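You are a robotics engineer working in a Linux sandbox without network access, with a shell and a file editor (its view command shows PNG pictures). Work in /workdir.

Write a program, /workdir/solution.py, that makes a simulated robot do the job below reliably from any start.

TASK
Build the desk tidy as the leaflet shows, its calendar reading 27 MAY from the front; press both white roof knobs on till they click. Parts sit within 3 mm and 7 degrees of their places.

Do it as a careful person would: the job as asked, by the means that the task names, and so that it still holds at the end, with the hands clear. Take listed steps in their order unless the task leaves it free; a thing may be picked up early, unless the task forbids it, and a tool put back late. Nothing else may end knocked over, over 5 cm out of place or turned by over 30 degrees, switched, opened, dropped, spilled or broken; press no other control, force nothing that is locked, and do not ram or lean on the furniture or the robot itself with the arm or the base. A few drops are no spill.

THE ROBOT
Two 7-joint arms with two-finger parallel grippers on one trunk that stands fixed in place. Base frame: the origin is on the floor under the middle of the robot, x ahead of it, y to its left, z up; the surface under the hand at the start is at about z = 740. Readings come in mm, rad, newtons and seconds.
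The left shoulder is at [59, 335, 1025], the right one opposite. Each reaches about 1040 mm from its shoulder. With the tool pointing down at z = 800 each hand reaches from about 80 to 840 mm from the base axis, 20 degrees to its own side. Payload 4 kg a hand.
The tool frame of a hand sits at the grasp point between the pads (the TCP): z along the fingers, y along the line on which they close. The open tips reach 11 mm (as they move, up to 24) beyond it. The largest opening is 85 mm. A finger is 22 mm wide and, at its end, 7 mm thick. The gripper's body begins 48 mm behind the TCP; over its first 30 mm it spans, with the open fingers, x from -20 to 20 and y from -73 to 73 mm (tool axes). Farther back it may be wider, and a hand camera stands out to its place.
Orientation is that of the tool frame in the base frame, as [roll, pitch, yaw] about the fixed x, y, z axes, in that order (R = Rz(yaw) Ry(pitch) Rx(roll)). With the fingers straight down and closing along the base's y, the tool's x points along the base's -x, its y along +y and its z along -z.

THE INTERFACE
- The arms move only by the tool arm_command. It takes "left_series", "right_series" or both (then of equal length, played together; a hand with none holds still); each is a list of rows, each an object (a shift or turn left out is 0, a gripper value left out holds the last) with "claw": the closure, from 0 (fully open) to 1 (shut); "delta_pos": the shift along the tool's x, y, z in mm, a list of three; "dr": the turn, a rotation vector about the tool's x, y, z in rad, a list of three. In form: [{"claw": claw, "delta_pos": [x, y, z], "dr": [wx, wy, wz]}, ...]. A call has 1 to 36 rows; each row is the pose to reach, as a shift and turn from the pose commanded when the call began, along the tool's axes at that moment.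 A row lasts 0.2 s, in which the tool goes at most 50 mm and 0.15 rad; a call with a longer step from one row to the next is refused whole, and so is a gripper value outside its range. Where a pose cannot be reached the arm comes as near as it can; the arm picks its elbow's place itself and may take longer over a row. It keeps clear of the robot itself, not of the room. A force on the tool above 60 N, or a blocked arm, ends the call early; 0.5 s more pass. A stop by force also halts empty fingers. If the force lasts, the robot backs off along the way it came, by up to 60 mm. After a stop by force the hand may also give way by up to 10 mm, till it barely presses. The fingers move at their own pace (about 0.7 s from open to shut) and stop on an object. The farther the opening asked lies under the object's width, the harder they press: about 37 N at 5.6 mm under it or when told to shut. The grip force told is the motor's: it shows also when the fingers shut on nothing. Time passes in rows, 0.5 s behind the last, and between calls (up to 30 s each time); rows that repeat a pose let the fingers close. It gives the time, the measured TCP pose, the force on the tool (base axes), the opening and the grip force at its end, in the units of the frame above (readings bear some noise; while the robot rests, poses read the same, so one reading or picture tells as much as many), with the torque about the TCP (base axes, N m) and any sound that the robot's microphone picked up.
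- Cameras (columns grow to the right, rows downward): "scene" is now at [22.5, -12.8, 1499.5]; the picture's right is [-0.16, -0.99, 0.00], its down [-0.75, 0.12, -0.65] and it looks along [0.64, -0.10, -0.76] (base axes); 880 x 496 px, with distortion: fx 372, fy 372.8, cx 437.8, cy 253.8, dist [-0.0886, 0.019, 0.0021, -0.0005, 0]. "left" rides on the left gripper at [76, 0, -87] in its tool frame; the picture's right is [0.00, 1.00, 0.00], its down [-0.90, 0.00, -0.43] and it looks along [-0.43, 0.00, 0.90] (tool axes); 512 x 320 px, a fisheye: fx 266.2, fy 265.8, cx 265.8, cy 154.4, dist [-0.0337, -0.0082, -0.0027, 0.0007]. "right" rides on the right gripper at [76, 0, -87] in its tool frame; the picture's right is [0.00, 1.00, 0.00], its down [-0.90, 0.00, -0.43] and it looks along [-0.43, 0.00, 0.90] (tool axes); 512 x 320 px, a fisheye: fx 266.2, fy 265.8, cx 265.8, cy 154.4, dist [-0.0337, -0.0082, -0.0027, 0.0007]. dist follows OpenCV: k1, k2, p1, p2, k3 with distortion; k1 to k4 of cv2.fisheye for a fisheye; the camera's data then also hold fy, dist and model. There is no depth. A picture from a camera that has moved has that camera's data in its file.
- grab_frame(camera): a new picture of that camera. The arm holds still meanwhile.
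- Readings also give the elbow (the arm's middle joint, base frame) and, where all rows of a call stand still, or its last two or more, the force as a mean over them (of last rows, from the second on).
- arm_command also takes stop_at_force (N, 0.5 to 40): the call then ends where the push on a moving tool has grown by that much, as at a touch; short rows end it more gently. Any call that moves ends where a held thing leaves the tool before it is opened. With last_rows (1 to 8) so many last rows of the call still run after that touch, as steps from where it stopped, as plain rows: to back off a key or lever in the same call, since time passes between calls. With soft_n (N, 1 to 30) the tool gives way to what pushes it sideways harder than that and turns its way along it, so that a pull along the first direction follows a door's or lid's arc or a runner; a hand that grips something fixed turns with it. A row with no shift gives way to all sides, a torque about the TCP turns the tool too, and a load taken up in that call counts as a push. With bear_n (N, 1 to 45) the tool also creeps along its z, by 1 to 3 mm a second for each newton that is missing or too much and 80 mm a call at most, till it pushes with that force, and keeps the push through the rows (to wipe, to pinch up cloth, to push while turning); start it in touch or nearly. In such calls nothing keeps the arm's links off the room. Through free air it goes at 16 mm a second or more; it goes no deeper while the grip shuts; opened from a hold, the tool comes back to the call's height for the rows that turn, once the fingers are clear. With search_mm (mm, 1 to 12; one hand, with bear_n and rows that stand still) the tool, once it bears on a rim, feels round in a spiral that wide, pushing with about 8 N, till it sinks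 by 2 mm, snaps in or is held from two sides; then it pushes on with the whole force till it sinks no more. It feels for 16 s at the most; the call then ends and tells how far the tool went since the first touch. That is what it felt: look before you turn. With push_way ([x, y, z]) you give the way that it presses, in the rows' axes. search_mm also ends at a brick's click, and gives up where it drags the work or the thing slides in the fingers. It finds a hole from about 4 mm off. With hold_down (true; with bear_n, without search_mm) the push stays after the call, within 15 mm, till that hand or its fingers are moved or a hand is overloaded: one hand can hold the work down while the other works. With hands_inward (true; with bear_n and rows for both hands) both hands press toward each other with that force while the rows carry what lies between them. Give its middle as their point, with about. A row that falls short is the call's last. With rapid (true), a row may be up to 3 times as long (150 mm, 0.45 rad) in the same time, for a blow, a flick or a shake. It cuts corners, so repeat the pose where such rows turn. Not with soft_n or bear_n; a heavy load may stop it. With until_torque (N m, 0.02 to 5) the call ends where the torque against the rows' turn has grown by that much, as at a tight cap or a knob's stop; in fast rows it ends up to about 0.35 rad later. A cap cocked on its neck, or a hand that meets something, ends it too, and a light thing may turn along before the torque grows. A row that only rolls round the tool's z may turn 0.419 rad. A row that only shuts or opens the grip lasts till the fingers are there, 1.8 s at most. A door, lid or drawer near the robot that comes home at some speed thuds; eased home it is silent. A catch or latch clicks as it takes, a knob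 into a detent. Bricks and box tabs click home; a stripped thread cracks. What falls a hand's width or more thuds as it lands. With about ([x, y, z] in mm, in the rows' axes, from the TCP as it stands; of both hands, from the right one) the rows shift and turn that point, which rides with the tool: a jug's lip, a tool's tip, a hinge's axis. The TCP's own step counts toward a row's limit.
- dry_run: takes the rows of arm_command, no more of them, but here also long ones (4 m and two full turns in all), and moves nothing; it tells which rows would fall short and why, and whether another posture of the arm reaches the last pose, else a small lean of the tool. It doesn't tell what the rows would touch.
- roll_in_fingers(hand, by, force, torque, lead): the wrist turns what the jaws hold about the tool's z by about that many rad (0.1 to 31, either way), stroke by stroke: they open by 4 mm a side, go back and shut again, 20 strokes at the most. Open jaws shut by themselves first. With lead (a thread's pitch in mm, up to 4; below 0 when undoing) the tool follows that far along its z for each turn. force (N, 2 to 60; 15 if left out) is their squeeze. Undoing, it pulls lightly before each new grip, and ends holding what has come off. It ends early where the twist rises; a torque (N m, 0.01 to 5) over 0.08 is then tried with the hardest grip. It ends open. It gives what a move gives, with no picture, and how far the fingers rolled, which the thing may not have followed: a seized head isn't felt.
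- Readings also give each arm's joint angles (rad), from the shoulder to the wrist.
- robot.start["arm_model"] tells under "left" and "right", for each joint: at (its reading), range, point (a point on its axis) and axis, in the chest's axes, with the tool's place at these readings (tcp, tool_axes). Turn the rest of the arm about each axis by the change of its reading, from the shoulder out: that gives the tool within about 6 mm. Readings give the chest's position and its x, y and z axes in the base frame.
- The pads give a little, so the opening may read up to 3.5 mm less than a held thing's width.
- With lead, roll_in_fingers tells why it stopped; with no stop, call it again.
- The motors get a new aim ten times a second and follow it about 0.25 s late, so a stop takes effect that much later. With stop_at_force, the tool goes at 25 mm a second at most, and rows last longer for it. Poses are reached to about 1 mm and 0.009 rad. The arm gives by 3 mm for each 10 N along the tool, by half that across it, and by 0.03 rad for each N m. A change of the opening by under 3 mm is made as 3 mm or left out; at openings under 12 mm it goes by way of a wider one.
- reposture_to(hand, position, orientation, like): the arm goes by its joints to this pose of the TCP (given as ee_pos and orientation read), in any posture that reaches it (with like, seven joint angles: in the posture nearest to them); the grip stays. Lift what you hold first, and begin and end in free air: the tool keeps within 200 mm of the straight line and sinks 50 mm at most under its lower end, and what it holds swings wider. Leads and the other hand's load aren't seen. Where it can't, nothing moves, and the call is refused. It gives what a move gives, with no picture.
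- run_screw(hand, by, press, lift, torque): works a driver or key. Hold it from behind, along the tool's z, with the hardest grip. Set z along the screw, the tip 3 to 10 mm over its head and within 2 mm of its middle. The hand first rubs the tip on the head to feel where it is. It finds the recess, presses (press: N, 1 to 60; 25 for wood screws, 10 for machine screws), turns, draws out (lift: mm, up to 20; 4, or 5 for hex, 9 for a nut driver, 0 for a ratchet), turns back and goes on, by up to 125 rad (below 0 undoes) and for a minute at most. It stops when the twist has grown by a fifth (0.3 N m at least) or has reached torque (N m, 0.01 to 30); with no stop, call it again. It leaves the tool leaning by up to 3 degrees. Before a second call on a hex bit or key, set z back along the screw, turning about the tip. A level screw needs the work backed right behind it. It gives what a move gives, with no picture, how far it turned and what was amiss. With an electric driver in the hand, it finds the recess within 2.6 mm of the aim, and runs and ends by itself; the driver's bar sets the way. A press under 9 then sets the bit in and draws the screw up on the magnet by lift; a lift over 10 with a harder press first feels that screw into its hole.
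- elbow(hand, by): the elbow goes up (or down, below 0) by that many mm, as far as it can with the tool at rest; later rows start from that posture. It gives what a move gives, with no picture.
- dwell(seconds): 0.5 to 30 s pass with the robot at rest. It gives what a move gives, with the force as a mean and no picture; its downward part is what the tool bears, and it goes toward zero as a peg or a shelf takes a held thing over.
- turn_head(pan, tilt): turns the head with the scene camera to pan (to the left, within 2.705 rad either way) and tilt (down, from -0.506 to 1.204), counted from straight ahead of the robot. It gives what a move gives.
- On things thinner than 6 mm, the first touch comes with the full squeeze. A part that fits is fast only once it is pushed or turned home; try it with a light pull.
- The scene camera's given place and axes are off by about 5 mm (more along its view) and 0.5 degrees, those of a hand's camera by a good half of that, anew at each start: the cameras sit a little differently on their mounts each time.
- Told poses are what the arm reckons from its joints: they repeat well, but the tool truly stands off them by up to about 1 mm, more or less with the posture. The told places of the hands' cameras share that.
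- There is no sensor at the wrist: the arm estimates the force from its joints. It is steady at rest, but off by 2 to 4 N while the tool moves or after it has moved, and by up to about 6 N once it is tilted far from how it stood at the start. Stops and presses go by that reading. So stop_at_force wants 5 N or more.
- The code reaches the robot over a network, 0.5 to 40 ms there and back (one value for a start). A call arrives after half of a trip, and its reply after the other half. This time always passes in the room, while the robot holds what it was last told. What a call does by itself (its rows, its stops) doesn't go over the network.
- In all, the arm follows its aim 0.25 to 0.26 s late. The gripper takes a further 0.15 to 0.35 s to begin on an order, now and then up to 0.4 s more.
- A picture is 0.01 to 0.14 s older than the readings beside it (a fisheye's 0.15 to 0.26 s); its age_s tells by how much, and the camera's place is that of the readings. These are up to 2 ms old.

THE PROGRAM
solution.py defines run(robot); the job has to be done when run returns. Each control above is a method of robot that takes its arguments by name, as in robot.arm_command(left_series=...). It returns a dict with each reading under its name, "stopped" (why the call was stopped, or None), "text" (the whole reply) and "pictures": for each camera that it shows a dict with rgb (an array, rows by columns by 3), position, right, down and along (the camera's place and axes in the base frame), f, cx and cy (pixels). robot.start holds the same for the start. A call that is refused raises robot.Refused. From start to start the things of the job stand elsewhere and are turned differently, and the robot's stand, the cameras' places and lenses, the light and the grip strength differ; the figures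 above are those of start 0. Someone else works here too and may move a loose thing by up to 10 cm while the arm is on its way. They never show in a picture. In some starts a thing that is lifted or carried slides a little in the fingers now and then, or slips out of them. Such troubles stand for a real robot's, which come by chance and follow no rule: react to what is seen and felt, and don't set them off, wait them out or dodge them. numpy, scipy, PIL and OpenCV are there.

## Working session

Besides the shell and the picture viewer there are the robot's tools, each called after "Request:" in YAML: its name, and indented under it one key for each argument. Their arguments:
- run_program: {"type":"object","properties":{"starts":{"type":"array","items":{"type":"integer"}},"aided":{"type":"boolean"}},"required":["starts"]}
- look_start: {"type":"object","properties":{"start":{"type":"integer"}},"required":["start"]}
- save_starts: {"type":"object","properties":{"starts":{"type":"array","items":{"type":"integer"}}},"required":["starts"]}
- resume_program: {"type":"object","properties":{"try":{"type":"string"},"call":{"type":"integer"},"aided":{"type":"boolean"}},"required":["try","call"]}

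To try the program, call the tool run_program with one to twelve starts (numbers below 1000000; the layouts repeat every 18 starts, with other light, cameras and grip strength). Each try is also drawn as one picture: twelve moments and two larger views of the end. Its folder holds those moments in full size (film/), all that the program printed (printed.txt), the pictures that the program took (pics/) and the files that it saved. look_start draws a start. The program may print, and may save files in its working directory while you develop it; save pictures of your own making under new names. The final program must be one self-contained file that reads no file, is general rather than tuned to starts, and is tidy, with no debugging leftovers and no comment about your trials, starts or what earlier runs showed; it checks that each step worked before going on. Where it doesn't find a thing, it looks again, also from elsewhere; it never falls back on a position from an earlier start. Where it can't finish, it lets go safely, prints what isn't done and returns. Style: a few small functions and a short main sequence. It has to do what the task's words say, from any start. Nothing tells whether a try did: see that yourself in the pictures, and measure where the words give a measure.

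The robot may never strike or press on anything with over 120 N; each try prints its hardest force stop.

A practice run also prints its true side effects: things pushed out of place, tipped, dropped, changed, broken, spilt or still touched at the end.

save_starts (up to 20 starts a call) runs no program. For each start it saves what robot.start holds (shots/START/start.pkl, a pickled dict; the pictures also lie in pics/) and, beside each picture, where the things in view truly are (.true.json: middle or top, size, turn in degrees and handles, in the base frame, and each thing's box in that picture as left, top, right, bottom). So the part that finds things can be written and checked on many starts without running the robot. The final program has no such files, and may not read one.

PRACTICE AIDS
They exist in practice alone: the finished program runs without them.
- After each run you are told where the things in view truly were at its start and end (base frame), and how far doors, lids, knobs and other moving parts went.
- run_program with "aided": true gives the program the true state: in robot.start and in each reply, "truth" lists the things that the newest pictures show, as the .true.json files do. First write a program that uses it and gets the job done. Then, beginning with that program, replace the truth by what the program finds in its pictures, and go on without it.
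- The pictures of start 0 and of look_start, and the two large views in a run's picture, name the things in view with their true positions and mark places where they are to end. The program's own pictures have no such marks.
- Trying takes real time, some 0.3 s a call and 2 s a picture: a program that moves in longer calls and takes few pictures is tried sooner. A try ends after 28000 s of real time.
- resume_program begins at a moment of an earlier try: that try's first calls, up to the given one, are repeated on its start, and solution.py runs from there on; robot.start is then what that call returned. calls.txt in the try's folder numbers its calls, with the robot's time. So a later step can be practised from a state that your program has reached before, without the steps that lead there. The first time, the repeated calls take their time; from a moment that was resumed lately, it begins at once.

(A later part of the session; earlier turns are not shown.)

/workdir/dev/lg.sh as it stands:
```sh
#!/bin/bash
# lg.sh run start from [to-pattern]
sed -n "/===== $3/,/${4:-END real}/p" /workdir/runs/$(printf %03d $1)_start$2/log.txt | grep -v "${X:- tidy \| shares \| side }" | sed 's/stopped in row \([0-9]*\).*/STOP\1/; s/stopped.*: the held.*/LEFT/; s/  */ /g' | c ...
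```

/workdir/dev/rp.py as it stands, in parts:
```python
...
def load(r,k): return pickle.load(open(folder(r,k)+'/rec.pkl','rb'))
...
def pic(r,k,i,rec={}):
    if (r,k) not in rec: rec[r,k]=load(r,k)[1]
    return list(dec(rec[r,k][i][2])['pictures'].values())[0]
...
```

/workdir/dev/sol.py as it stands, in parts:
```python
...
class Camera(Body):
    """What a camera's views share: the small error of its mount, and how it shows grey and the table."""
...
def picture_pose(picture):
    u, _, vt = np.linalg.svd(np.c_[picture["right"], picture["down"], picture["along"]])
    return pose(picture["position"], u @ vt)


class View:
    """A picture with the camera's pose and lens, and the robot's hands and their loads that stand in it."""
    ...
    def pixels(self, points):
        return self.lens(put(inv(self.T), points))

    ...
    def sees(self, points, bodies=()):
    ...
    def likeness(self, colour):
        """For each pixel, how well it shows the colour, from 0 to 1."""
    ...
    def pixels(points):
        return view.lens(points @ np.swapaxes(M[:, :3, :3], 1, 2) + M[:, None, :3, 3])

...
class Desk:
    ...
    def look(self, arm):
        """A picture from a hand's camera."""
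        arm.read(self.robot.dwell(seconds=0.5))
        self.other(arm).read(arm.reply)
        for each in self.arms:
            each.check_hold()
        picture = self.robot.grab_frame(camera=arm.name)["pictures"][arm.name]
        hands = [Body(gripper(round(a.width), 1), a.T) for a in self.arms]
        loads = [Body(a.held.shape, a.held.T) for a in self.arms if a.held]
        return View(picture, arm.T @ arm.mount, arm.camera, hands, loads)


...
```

View /tmp/a.png

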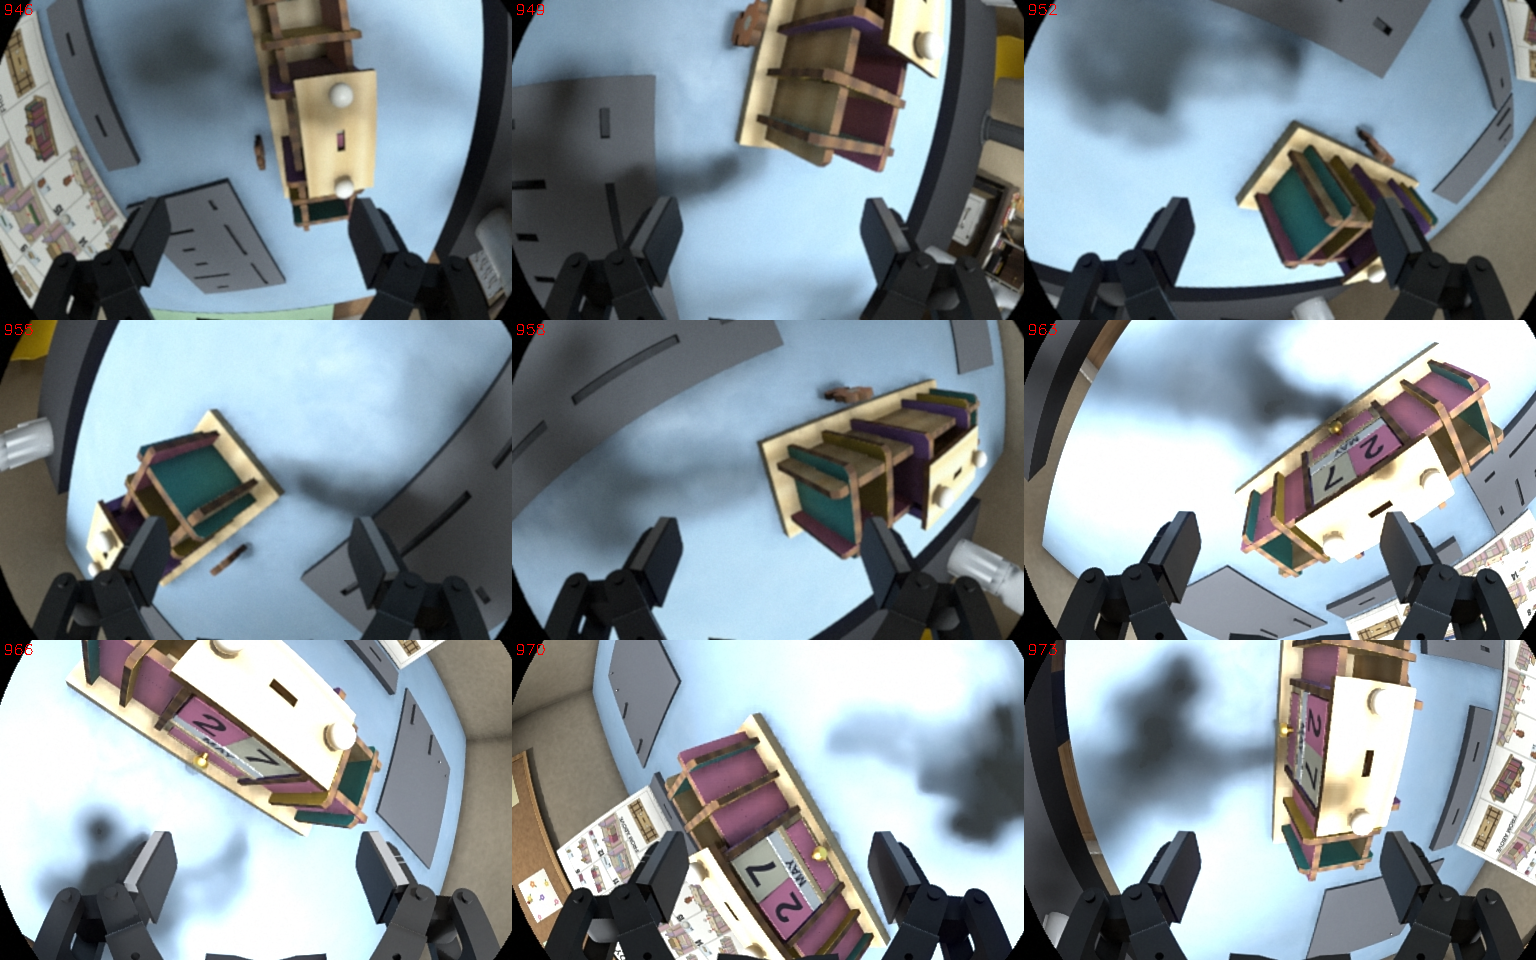

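View /tmp/b.png

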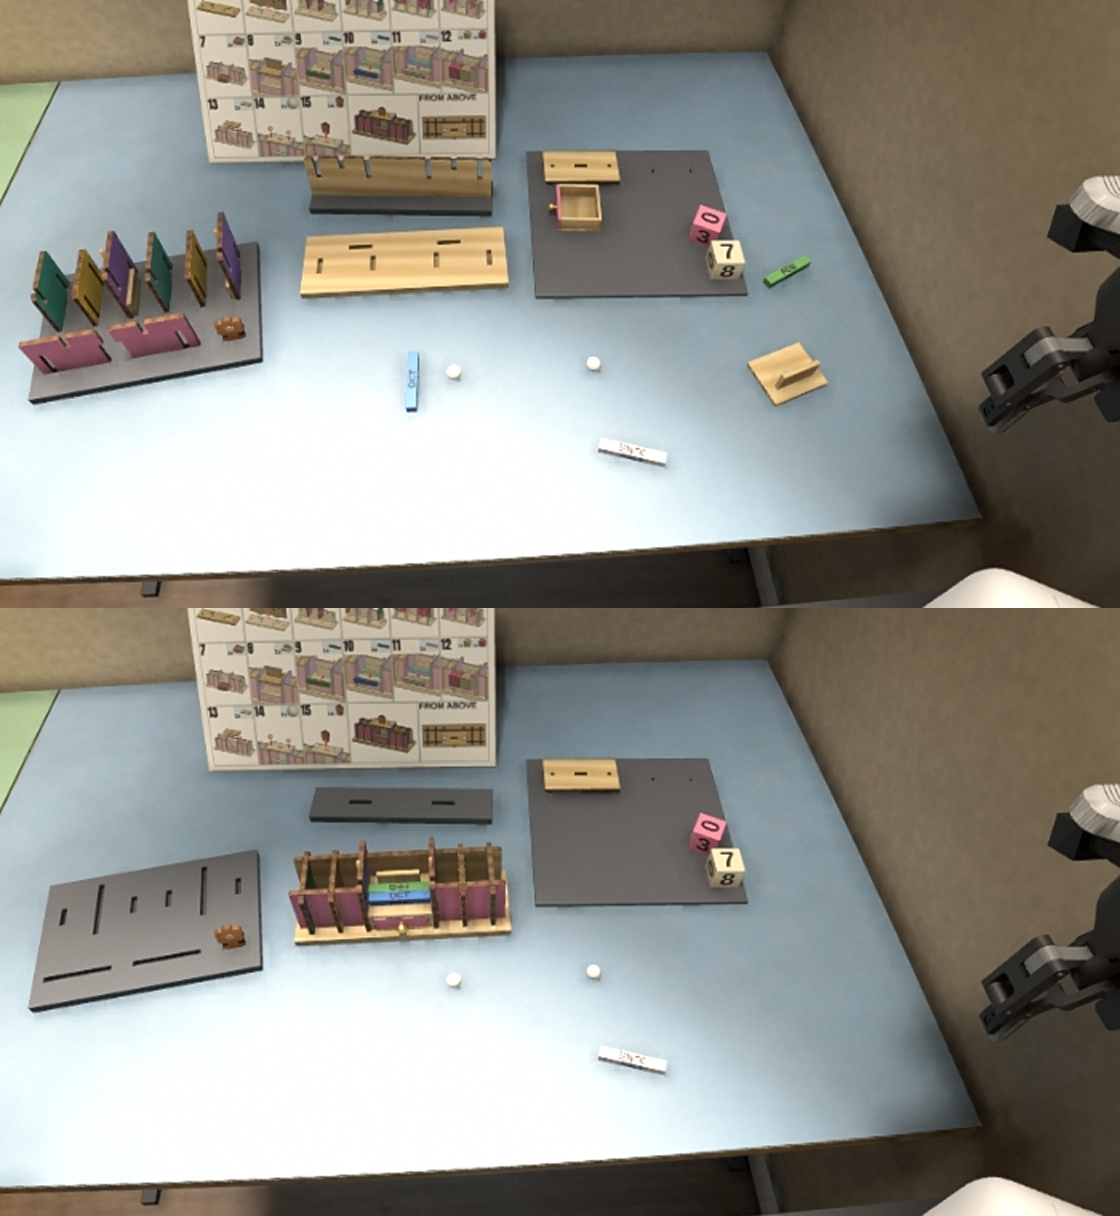

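```bash
cd /workdir/dev && ./lg.sh 27 313 "drawer" shelf | cut -c1-130 | head -14; echo; ./lg.sh 27 316 "drawer" shelf| cut -c1-120 | head -12; echo; ./lg.sh 27 306 "right end wall" "left front" | grep -v locate | cut -c1-130 | head -50; echo;  ./lg.sh 27 318 "left end wall" "right end" | grep -v locate | cut -c1-130 | head -36
```

```text
402@672 ===== drawer
409@682 settle drawer 0.91 0.90 0.72 [ 567.28 -212.35 758.17] [-0. 0. 1.]
409@682 plan drawer right slack -15.00 w 63 final True tilts [15. 15.]
412@689 settle drawer 0.82 0.66 0.70 [ 567.16 -212.42 758.21] [-0. 0. 1.]
415@696 grip 63 65.20
415@696 missed None 0.62
417@698 MISHAP the fingers missed it
423@704 settle drawer 0.88 0.84 0.76 [ 571.66 -211.04 758.18] [-0. 0. 1.]
423@704 plan drawer right slack 0.00 w 63 final True tilts [15. 15.]
426@710 settle drawer 0.89 0.84 0.72 [ 571.66 -211.66 759.16] [-0. 0. 1.]
429@717 grip 63 62.70
445@738 held [0.68 0.78 0.78] 0.64 [ 0.08 -0.31 0.11 0.02 -0.01 0.07]
447@746 lower (0,0) 1.31 [-0.7 1.6 6.2] None
456@768 push [ 0.08 0.28 -0.19] None

411@638 ===== drawer
418@648 settle drawer 0.90 0.89 0.72 [ 682.28 -480.89 758.17] [-0. 0. 1.]
418@648 plan drawer right slack -15.00 w 63 final True tilts [15. 15.]
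421@654 settle drawer 0.81 0.64 0.74 [ 682.33 -480.99 758.2 ] [-0. 0. 1.]
424@666 grip 63 65.20
424@666 missed None 0.64
426@668 MISHAP the fingers missed it
432@673 settle drawer 0.92 0.91 0.75 [ 682.53 -479.66 758.01] [0. 0. 1.]
432@673 plan drawer right slack 0.00 w 63 final True tilts [15. 15.]
435@687 settle drawer 0.88 0.83 0.81 [ 682.35 -479.58 758.06] [-0. 0. 1.]
438@698 grip 63 63.30
454@724 held [0.46 0.78 0.78] 0.61 [ 0.25 -1.23 -0.22 0.01 0.13 0.27]

263@418 ===== right end wall
270@432 settle right end wall 0.88 0.87 0.92 [743.96 248.57 783.05] [-0.01 0.01 1. ]
270@432 plan right end wall left slack 0.00 w 6 final True tilts [15. 15.]
273@437 settle right end wall 0.87 0.79 0.92 [743.73 249.32 783.81] [0. 0. 1.]
276@442 grip 6 5.90
278@445 INJECT right end wall [743.04 249.52 868.7 ]
281@448 MISHAP it slipped out of the fingers
285@453 blobs (1.21,759,196) (1.13,765,175)
291@462 blobs (0.18,753,256)
294@468 blobs (0.68,804,244) (0.03,498,-217)
303@494 settle right end wall 0.79 0.72 0.93 [758.47 223.91 787.42] [-0.55 -0.12 0.82]
303@494 plan right end wall left slack 0.00 w 6 final True tilts [39. 30.]
308@505 settle right end wall 0.71 0.61 0.93 [758.47 223.76 787.23] [-0.56 -0.11 0.82]
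311@512 grip 6 0.00
311@512 missed None 11.15
313@515 MISHAP the fingers missed it
322@526 settle right end wall 0.31 0.21 0.41 [766.57 225.06 785.42] [0.62 0.1 0.78]
328@535 settle right end wall 0.24 0.18 0.43 [751.75 226.73 787.91] [-0.64 -0.13 0.75]
328@535 blobs (1.68,756,247) (0.02,483,-202)
337@557 settle right end wall 0.84 0.65 0.96 [753.04 254. 755.5 ] [-1. -0. 0.]
337@557 handover 1.31 [ 372. -157. 910.] [ 0. -0. -1.] [ 0. 1. -0.]
337@557 plan right end wall right slack 0.00 w 6 final True tilts [0. 0.]
337@557 plan right end wall left slack 0.00 w 76.00 final False tilts [0. 0.]
341@566 settle right end wall 0.85 0.65 0.96 [753. 254.03 755.56] [-1. -0.01 -0. ]
344@572 grip 76.00 75.90
352@585 held [0.67 0.84 0.84] 0.67 [ 1.05 0.3 0.07 -0.17 -0.04 -0.1 ]
352@585 travel right 3 -23.37 -18.70
352@585 MISHAP the right arm has no free way
357@596 held [0.77 0.87 0.87] 0.88 [-0.26 0.11 0.04 -0.05 -0.06 0.42]
370@614 settle right end wall 0.90 0.89 0.36 [ 373.35 -187.82 743. ] [-1. 0. 0.]
370@614 handover 1.09 [ 372. -188. 879.] [-0.47 0.81 -0.34] [ 0. 0. -1.]
370@614 plan right end wall left slack 0.00 w 6 final True tilts [0. 0.]
370@614 plan right end wall right slack 0.00 w 76.00 final False tilts [20. 20.]
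373@627 settle right end wall 0.89 0.87 0.37 [ 373.47 -187.76 743.07] [-1. 0. 0.]
376@633 grip 76.00 75.90
379@643 STOPPED reposture_to LEFT
379@643 MISHAP it slipped out of the fingers
383@649 blobs (0.56,282,-160) (0.34,339,-160) (0.05,495,-208)
392@672 settle right end wall 0.91 0.88 0.41 [ 284.06 -160.83 743.14] [-1. -0. 0.]
392@672 handover 3.17 [480. 277.92 888.08] [-0. -0.71 -0.71] [ 0. 0.71 -0.71]
392@672 plan right end wall right slack 0.00 w 6 final True tilts [0. 0.]
392@672 plan right end wall left slack 0.00 w 76.00 final False tilts [0. 0.]
396@688 settle right end wall 0.77 0.37 0.54 [ 283.91 -160.74 743.15] [-1. -0. 0.]
399@696 grip 76.00 75.90
409@713 held [0.56 0.71 0.71] 0.29 [ 0.08 -0.7 -0.21 -0.19 -0.06 1.33]
414@718 held [0.62 0.73 0.3 ] 0.28 [ 0.3 0.13 0.31 -0.24 -0.3 -1.26]
417@724 grip 6 5.90
434@751 held [0.47 0.78 0.78] 0.81 [1.28 1.7 0.2 0.05 0.07 0.07]
436@760 lower (0,0) 8.28 [-0.9 -1.7 -0.1] STOP36
440@763 held [0.62 0.63 0.63] 0.43 [ 0. 0. 0. 0. 0. -0.]

216@402 ===== left end wall
223@411 settle left end wall 0.85 0.83 0.76 [682.52 397.03 783.08] [-0.02 0. 1. ]
223@411 plan left end wall left slack 0.00 w 6 final True tilts [1. 0.]
226@416 settle left end wall 0.83 0.70 0.76 [682.52 397.53 783.97] [-0. 0. 1.]
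229@421 grip 6 5.90
245@442 held [0.69 0.83 0.83] 0.66 [-0. -0.28 0.29 -0.17 0.32 0.06]
248@451 lower (0,0) 7.91 [-3.8 2.9 16.2] None
252@454 held [0.53 0.58 0.56] 0.10 [-0.27 3.13 -0.12 -0.01 0.05 -0.62]
254@457 lower (0,0) 4.44 [-1.2 0. 0.2] STOP4
258@459 held [0.59 0.59 0.6 ] 0.11 [ 0. -0. -0. -0. -0. -0.]
260@462 lower (0.80,0.00) 4.17 [-0.7 1.7 0. ] STOP4
264@464 held [0.58 0.61 0.61] 0.12 [ 0. 0. 0. 0. 0. -0.]
266@466 lower (0.00,0.80) 4.39 [-1.3 0.5 1. ] STOP4
270@469 held [0.55 0.6 0.6 ] 0.11 [ 0. 0. 0. -0. -0. -0.]
272@472 lower (-0.80,0.00) 4.38 [-0.9 -1. 1.8] STOP4
276@474 held [0.58 0.59 0.67] 0.16 [ 0. 0. 0. 0. 0. -0.]
278@477 lower (-0.00,-0.80) 4.39 [-1. -1. 0.3] STOP4
282@480 held [0.55 0.59 0.53] 0.11 [-0. 0. -0. -0. -0. 0.]
284@482 lower (1.40,0.00) 4.57 [-1.3 0.9 0.7] STOP4
288@484 held [0.61 0.6 0.66] 0.10 [ 0. 0. 0. 0. -0. -0.]
290@487 lower (0.70,1.21) 3.89 [-1. 0.5 1.5] STOP4
294@489 held [0.54 0.61 0.61] 0.12 [ 0.72 -0.55 0.05 -0.12 0.01 -0.36]
296@492 lower (-0.70,1.21) 4.47 [-1.2 -0.1 0.9] STOP4
300@494 held [0.61 0.65 0.58] 0.15 [ 0. 0. 0. 0. 0. -0.]
302@497 lower (-1.40,0.00) 4.77 [-1.5 -0.6 2. ] STOP4
306@499 held [0.6 0.6 0.67] 0.16 [ 0. -0. -0. -0. -0. -0.]
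308@502 lower (-0.70,-1.21) 5.23 [-1.4 1.2 1. ] STOP4
312@504 held [0.6 0.61 0.65] 0.11 [-0. -0. -0. -0. -0. 0.]
314@507 lower (0.70,-1.21) 4.87 [-1. 0. 1.3] STOP5
318@509 held [0.51 0.58 0.62] 0.11 [-0.94 0.96 -0.07 -0.09 -0.02 -0.16]
332@534 held [0.63 0.84 0.84] 0.64 [ 0.57 4. 0.08 0.05 0.09 -0.02]
337@537 held [0.87 0.87 0.87] 0.64 [ 0. -0. -0. 0. -0. -0.]
340@547 lower (0,0) 0.66 [-2.3 1. 6.2] None
348@554 SITS left end wall 0.85 [ 0.17 -0.07 -0.67 -0.41 -0.2 0.45]
348@554 ===== right end wall
```

```bash
cd /workdir/dev && grep -h -A3 "rolled" ../runs/02*/log.txt | grep "rolled\|hole" | cut -c1-80 | head -20; rm -f /tmp/a.png; python3 - <<'EOF'
from rp import *
import sol
start,rec=load(27,309); p=np.array([328,-173,746.]); cams={h:sol.Camera() for h in ('left','right','scene')}; out=[]
for i,c in enumerate(rec):
    if c[0]=='grab_frame':
        h=c[1]['camera']
        if cams[h].grey is not None and i<700 and i>40: continue
        P=pic(27,309,i); v=sol.View(P,sol.picture_pose(P),cams[h]); uv=v.pixels(p[None])[0]
        if h!='scene' and v.sees(p[None])[0] and np.linalg.norm(v.eye-p)<420 and uv[1]<230:
            im=np.hstack([P['rgb'][...,::-1],np.dstack([v.likeness('white')*255]*3).astype(np.uint8)]).copy(); cv2.circle(im,(int(uv[0])+512,int(uv[1])),40,(0,0,255)); cv2.putText(im,str(i),(3,14),0,.5,(0,0,255),1); out.append(cv2.resize(im,None,fx=.78,fy=.78,interpolation=cv2.INTER_AREA))
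print(len(out)); out=out[:10]; out+=[0*out[0]]*(len(out)%2)
cv2.imwrite('/tmp/a.png',np.vstack([np.hstack(out[i:i+2]) for i in range(0,len(out),2)]))
EOF
```

```text
996@1636 rolled [1.8 1.  4. ] None 6.40
1004@1644 hole 0.18 [ 0.88 -0.41  0.23]
928@1505 rolled [ 1.5 -0.7  2.1] None 6.10
945@1534 hole 0.08 [ 0.92 -0.35  0.17]
1202@1858 rolled [1.4 1.5 3.6] None 6.50
1219@1881 hole 0.29 [ 0.44 -0.9   0.03]
1649@2378 rolled [0.9 1.  1.2] None 6.70
1666@2408 hole 0.00 [ 0.71  0.   -0.7 ]
13
```

View /tmp/a.png

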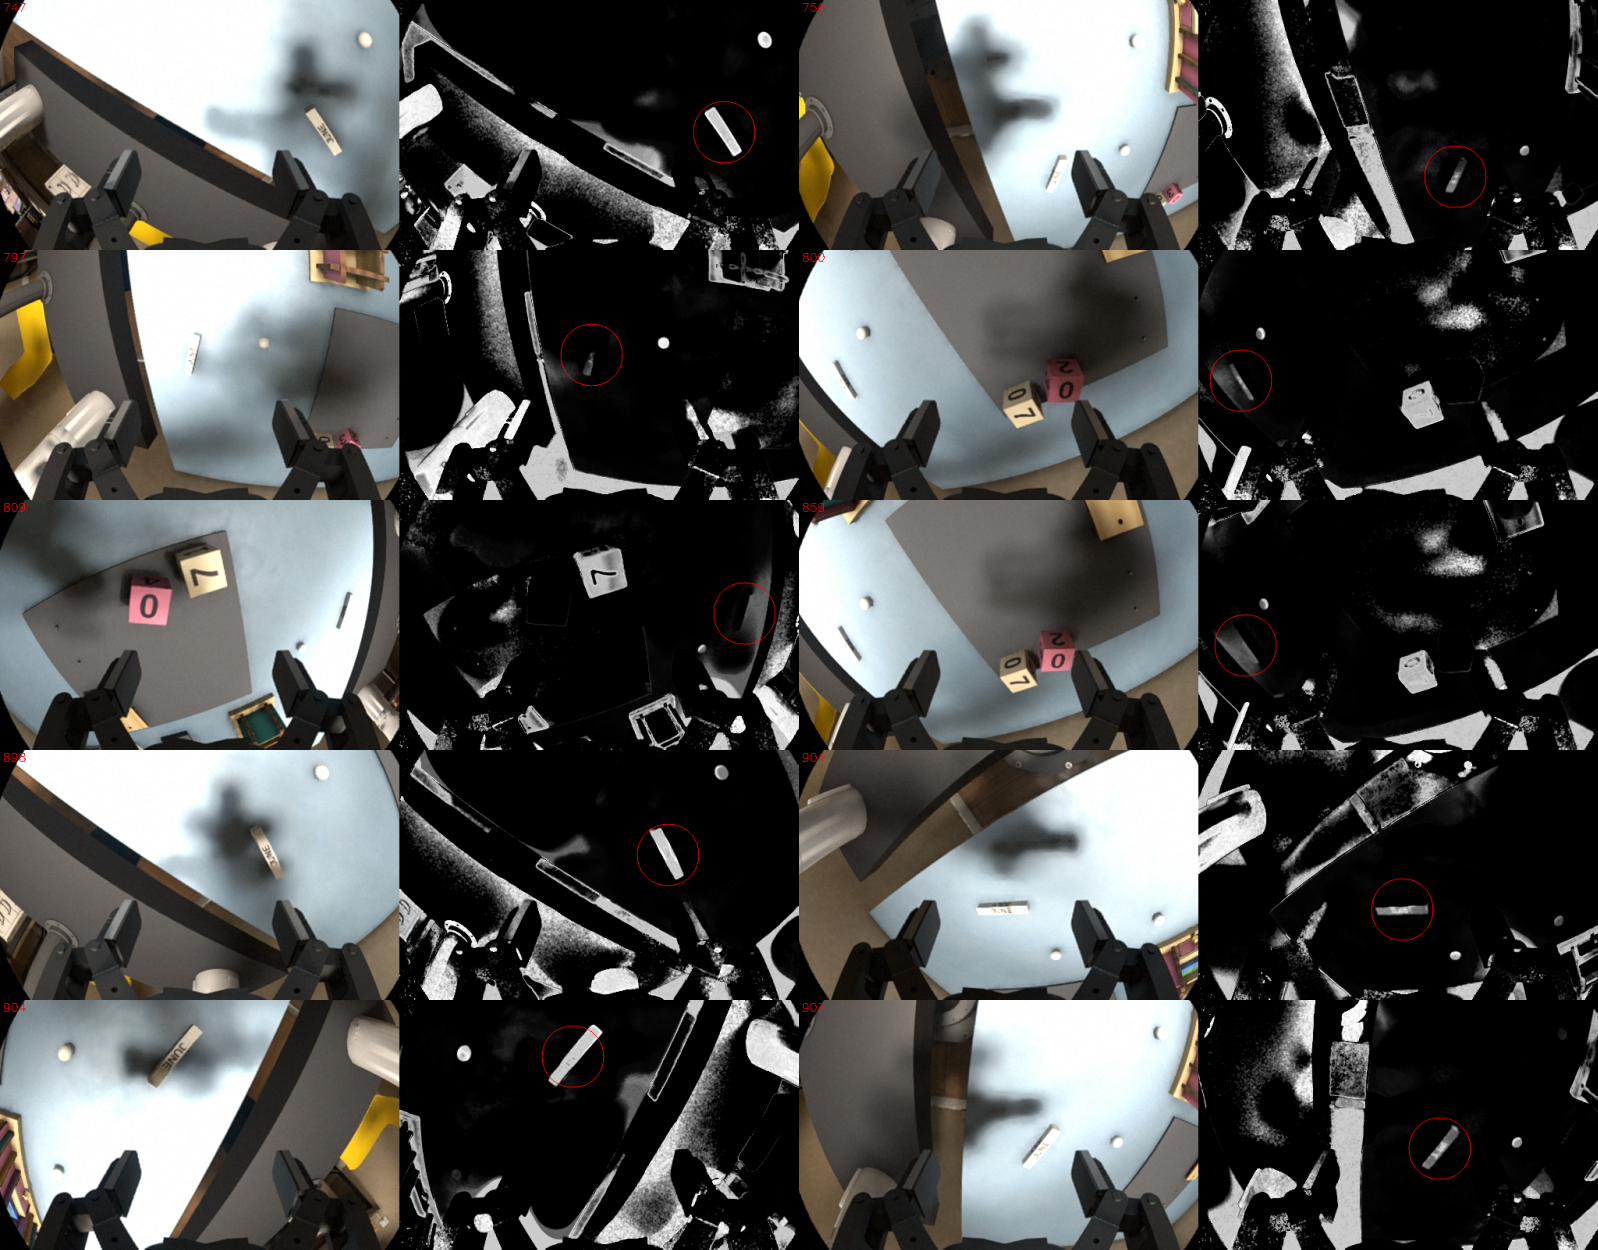

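```bash
cd /workdir/dev && ./lg.sh 27 309 "white bar" | awk -F@ '$1>880 && $1<925' | cut -c1-130; ./lg.sh 27 309 "white bar" | grep -n "blobs" | cut -c1-90 | tail -32
```

```text
881@1621 locate 0.09
884@1628 locate 1.50
887@1634 locate 0.65
890@1646 locate 0.15
890@1646 settle white bar 0.32 0.07 0.25 [ 750.71 -154.2 788.47] [ 0.65 0.65 -0.39]
893@1655 locate 0.09
896@1662 blobs (0.57,275,-124) (0.24,536,-67) (0.22,413,-4)
899@1666 locate 2.35
902@1673 locate 0.94
905@1685 locate 0.30
905@1685 settle white bar 0.08 0.00 0.27 [ 254.17 -177.29 853.36] [-0.7 0.7 0.15]
908@1696 locate 0.20
908@1696 settle white bar 0.18 0.02 0.43 [ 218.73 -214.8 803.71] [0.18 0.06 0.98]
911@1705 blobs (0.58,671,-187) (0.50,608,-250) (0.45,725,190)
914@1708 locate 0.88
917@1715 locate 0.42
920@1724 locate 0.33
920@1724 settle white bar 0.20 0.17 0.19 [ 756.39 -190.14 830.78] [0.98 0.08 0.16]
923@1740 locate 0.08
3:706@1168 blobs (0.09,488,403) (0.08,392,436) (0.06,404,385)
4:709@1172 blobs (0.44,281,367) (0.32,596,487) (0.15,500,397)
10:727@1214 blobs (0.61,458,388) (0.30,563,481) (0.18,272,202)
17:742@1258 blobs (0.20,518,280) (0.20,332,-175) (0.18,707,-34)
18:745@1262 blobs (0.34,275,-49) (0.32,263,328) (0.23,290,-247)
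28:771@1337 blobs (0.50,752,-352) (0.33,650,-529) (0.31,680,-529)
36:795@1394 blobs (0.42,776,-343) (0.26,437,-532) (0.19,533,-349)
37:798@1398 blobs (0.65,575,-277) (0.40,698,-229) (0.24,293,-202)
50:825@1474 blobs (0.71,344,595) (0.66,326,565) (0.61,440,481)
60:857@1554 blobs (0.59,593,-253) (0.46,776,-319) (0.41,725,-163)
76:896@1662 blobs (0.57,275,-124) (0.24,536,-67) (0.22,413,-4)
83:911@1705 blobs (0.58,671,-187) (0.50,608,-250) (0.45,725,190)
94:939@1785 blobs (0.50,512,319) (0.19,434,31) (0.19,440,-1)
100:954@1819 blobs (0.37,485,295) (0.31,719,205) (0.31,707,184)
106:969@1854 blobs (0.68,539,313) (0.35,617,277) (0.35,458,211)
118:996@1931 blobs (0.60,533,280) (0.55,509,322) (0.51,470,331)
131:1023@2013 blobs (0.75,953,352) (0.64,464,328) (0.39,626,313)
141:1049@2083 blobs (0.62,923,358) (0.61,527,379) (0.15,587,514)
```

```bash
cd /workdir/dev && cat t28.py; cat t10.py | head -40; ls /tmp/fu | head -80 | tr '\n' ' '
```

```text
from sv import *
import pv,glob,re,os
KNOBS={0:[(543,-436),(929,-332)],1:[(492,-516),(607,-450)],2:[(704,-537),(869,-403)],3:[(444,-147),(444,12)],4:[(515,-400),(804,-108)],5:[(539,-390),(701,-420)],6:[(575,-305),(764,-125)],7:[(531,-361),(781,-357)],8:[(805,-74),(863,-317)],9:[(444,-266),(333,-173)],10:[(664,-380),(420,-124)],11:[(596,-188),(517,-129)],12:[(1042,-431),(939,-386)],13:[(755,-122),(936,-258)],14:[(550,-345),(753,-362)],15:[(492,-377),(670,-397)],16:[(604,-212),(690,-422)],17:[(636,-342),(655,-236)]}
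def parked():
    seen={}
    for r in sorted(glob.glob('/workdir/runs/0*')):
        n,k=map(int,re.findall(r'(\d+)_start(\d+)',r)[0]); fs=sorted(glob.glob(r+'/pics/*_scene.png'))
        if n>=7 and len(fs)>1: seen[k]=fs[1]
    for k in sorted(seen):
        T=[]
        for j in range(k%18,260,18):
            if os.path.exists(f'/workdir/shots/{j}'):
                t=json.load(open(f'/workdir/shots/{j}/pics/000_scene.true.json'))['things']; have={x['name'] for x in T}; T+=[x for x in t if x['name'] not in have]
        yield k,R(k%18).start,pv.picture(seen[k]),T
def report(k,d,T,loose=True):
    out=[]; ew=tr(T,'end wall')
    for n,m in NAMES.items():
        b=d.base if m=='base' else d.parts[m]; t=tr(T,n)
        if t and (loose or m in('base','back wall')):
            e=999 if b.local is None else np.linalg.norm(b.middle[:2]-t[0]['centre'][:2])
            if e>24: out.append('%s %.0f'%(m.upper() if m in('base','back wall') else m,e))
    for xy in KNOBS[k%18]*loose:
        e=min(999 if d.parts[n].local is None else np.linalg.norm(d.parts[n].T[:2,3]-xy) for n in('left knob','right knob'))
        if e>26: out.append('knob%s'%(xy,))
    e=np.linalg.norm((d.parts['left end wall'].middle-ew[0]['centre'])[:2]) if d.rack.local is not None and ew else 999
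    if e>24: out.append('RACK %.0f'%e)
    if out: print(k,k%18,*out,[None if d.parts[n].local is None else d.parts[n].T[:2,3].astype(int).tolist() for n in('left knob','right knob')],sep=' | ',flush=True)
if __name__=='__main__':
  os.makedirs('/tmp/fu',exist_ok=True)
  for i,(k,s,p,T) in enumerate(parked()):
    if i%2!=int(sys.argv[1]): continue
    d,v=view_of(s,p,True)
    if len(sys.argv)>2:
        st=pickle.load(open(f'/tmp/fu/{k}.pkl','rb')); d=pv.restored(0,k%18,st); v.camera=d.head; ok=True
    else:
        ok=find_furniture(d,v); pickle.dump(pv.state(d),open(f'/tmp/fu/{k}.pkl','wb'))
    if ok: find_loose(d,v)
    report(k,d,T); pickle.dump(pv.state(d),open(f"/tmp/fu/all{k}.pkl","wb"))
from tv import *
import sol
class R:
    def __init__(s,k): s.start=pickle.load(open(f'/workdir/shots/{k}/start.pkl','rb'))
NAMES={'desk tidy base':'base','tidy back wall':'back wall','little drawer':'drawer','calendar shelf':'shelf','green month bar':'green bar','blue month bar':'blue bar','white month bar':'white bar','pink date cube':'pink cube','cream date cube':'cream cube'}
if __name__=='__main__':
  ims=[]
  for k in KS:
    t0=time.time(); D=data(k); d=Desk(R(k)); v=mk(D['scene'][0],d.head); v.own=[a.bodies(a.rest)[0] for a in d.arms]
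    ok=find_furniture(d,v); find_loose(d,v)
    print(k,ok,d.table.T[:2,3].round(),twist(d.head.T)[:3].round(),'leaf',(d.leaflet.T[:2,3]-d.table.T[:2,3]).round(),round(heading(d.leaflet.T)/DEG),'rack',(d.parts['left end wall'].middle-truth(D,'end wall')[0]['centre'])[:2].round(),end=' ')
    for n,m in NAMES.items():
        b=d.base if m=='base' else d.parts[m]; t=truth(D,n)
        if t: print(m[:4],'none' if b.local is None else '%.0f,%.0f'%(np.linalg.norm(b.middle[:2]-t[0]['centre'][:2]),(heading(b.T)/DEG-t[0]['yaw']+45)%90-45),end='; ')
    print([d.parts[n].middle[:2].round().tolist() if d.parts[n].local is not None else None for n in ('roof','cream cube','left knob','right knob')],'%.0fs'%(time.time()-t0))
    ims.append(draw(v,d.things()+[d.table],s=2)[300:750,350:1550])
    pickle.dump({n:b.local for n,b in [*d.parts.items(),*((n,getattr(d,n)) for n in 'table leaflet mat rack stand base'.split())]},open(f'/tmp/lay{k}.pkl','wb'))
  for i in range(3): save(f'/tmp/a{i}.png',grid(ims[4*i:4*i+4],1) if 0 else grid([im[:,200:1100] for im in ims[4*i:4*i+4]],2))
0.pkl 1.pkl 10.pkl 11.pkl 12.pkl 17.pkl 18.pkl 19.pkl 2.pkl 20.pkl 21.pkl 22.pkl 23.pkl 24.pkl 25.pkl 26.pkl 27.pkl 28.pkl 29.pkl 3.pkl 30.pkl 31.pkl 32.pkl 33.pkl 34.pkl 35.pkl 36.pkl 37.pkl 38.pkl 39.pkl 4.pkl 40.pkl 41.pkl 42.pkl 43.pkl 44.pkl 45.pkl 46.pkl 47.pkl 48.pkl 49.pkl 5.pkl 52.pkl 54.pkl 56.pkl 6.pkl 64.pkl 66.pkl 67.pkl 7.pkl 8.pkl 9.pkl all0.pkl all1.pkl all10.pkl all11.pkl all12.pkl all17.pkl all18.pkl all19.pkl all2.pkl all20.pkl all21.pkl all22.pkl all23.pkl all24.pkl all25.pkl all26.pkl all27.pkl all28.pkl all29.pkl all3.pkl all30.pkl all31.pkl all32.pkl all33.pkl all34.pkl all35.pkl all36.pkl all37.pkl 
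```

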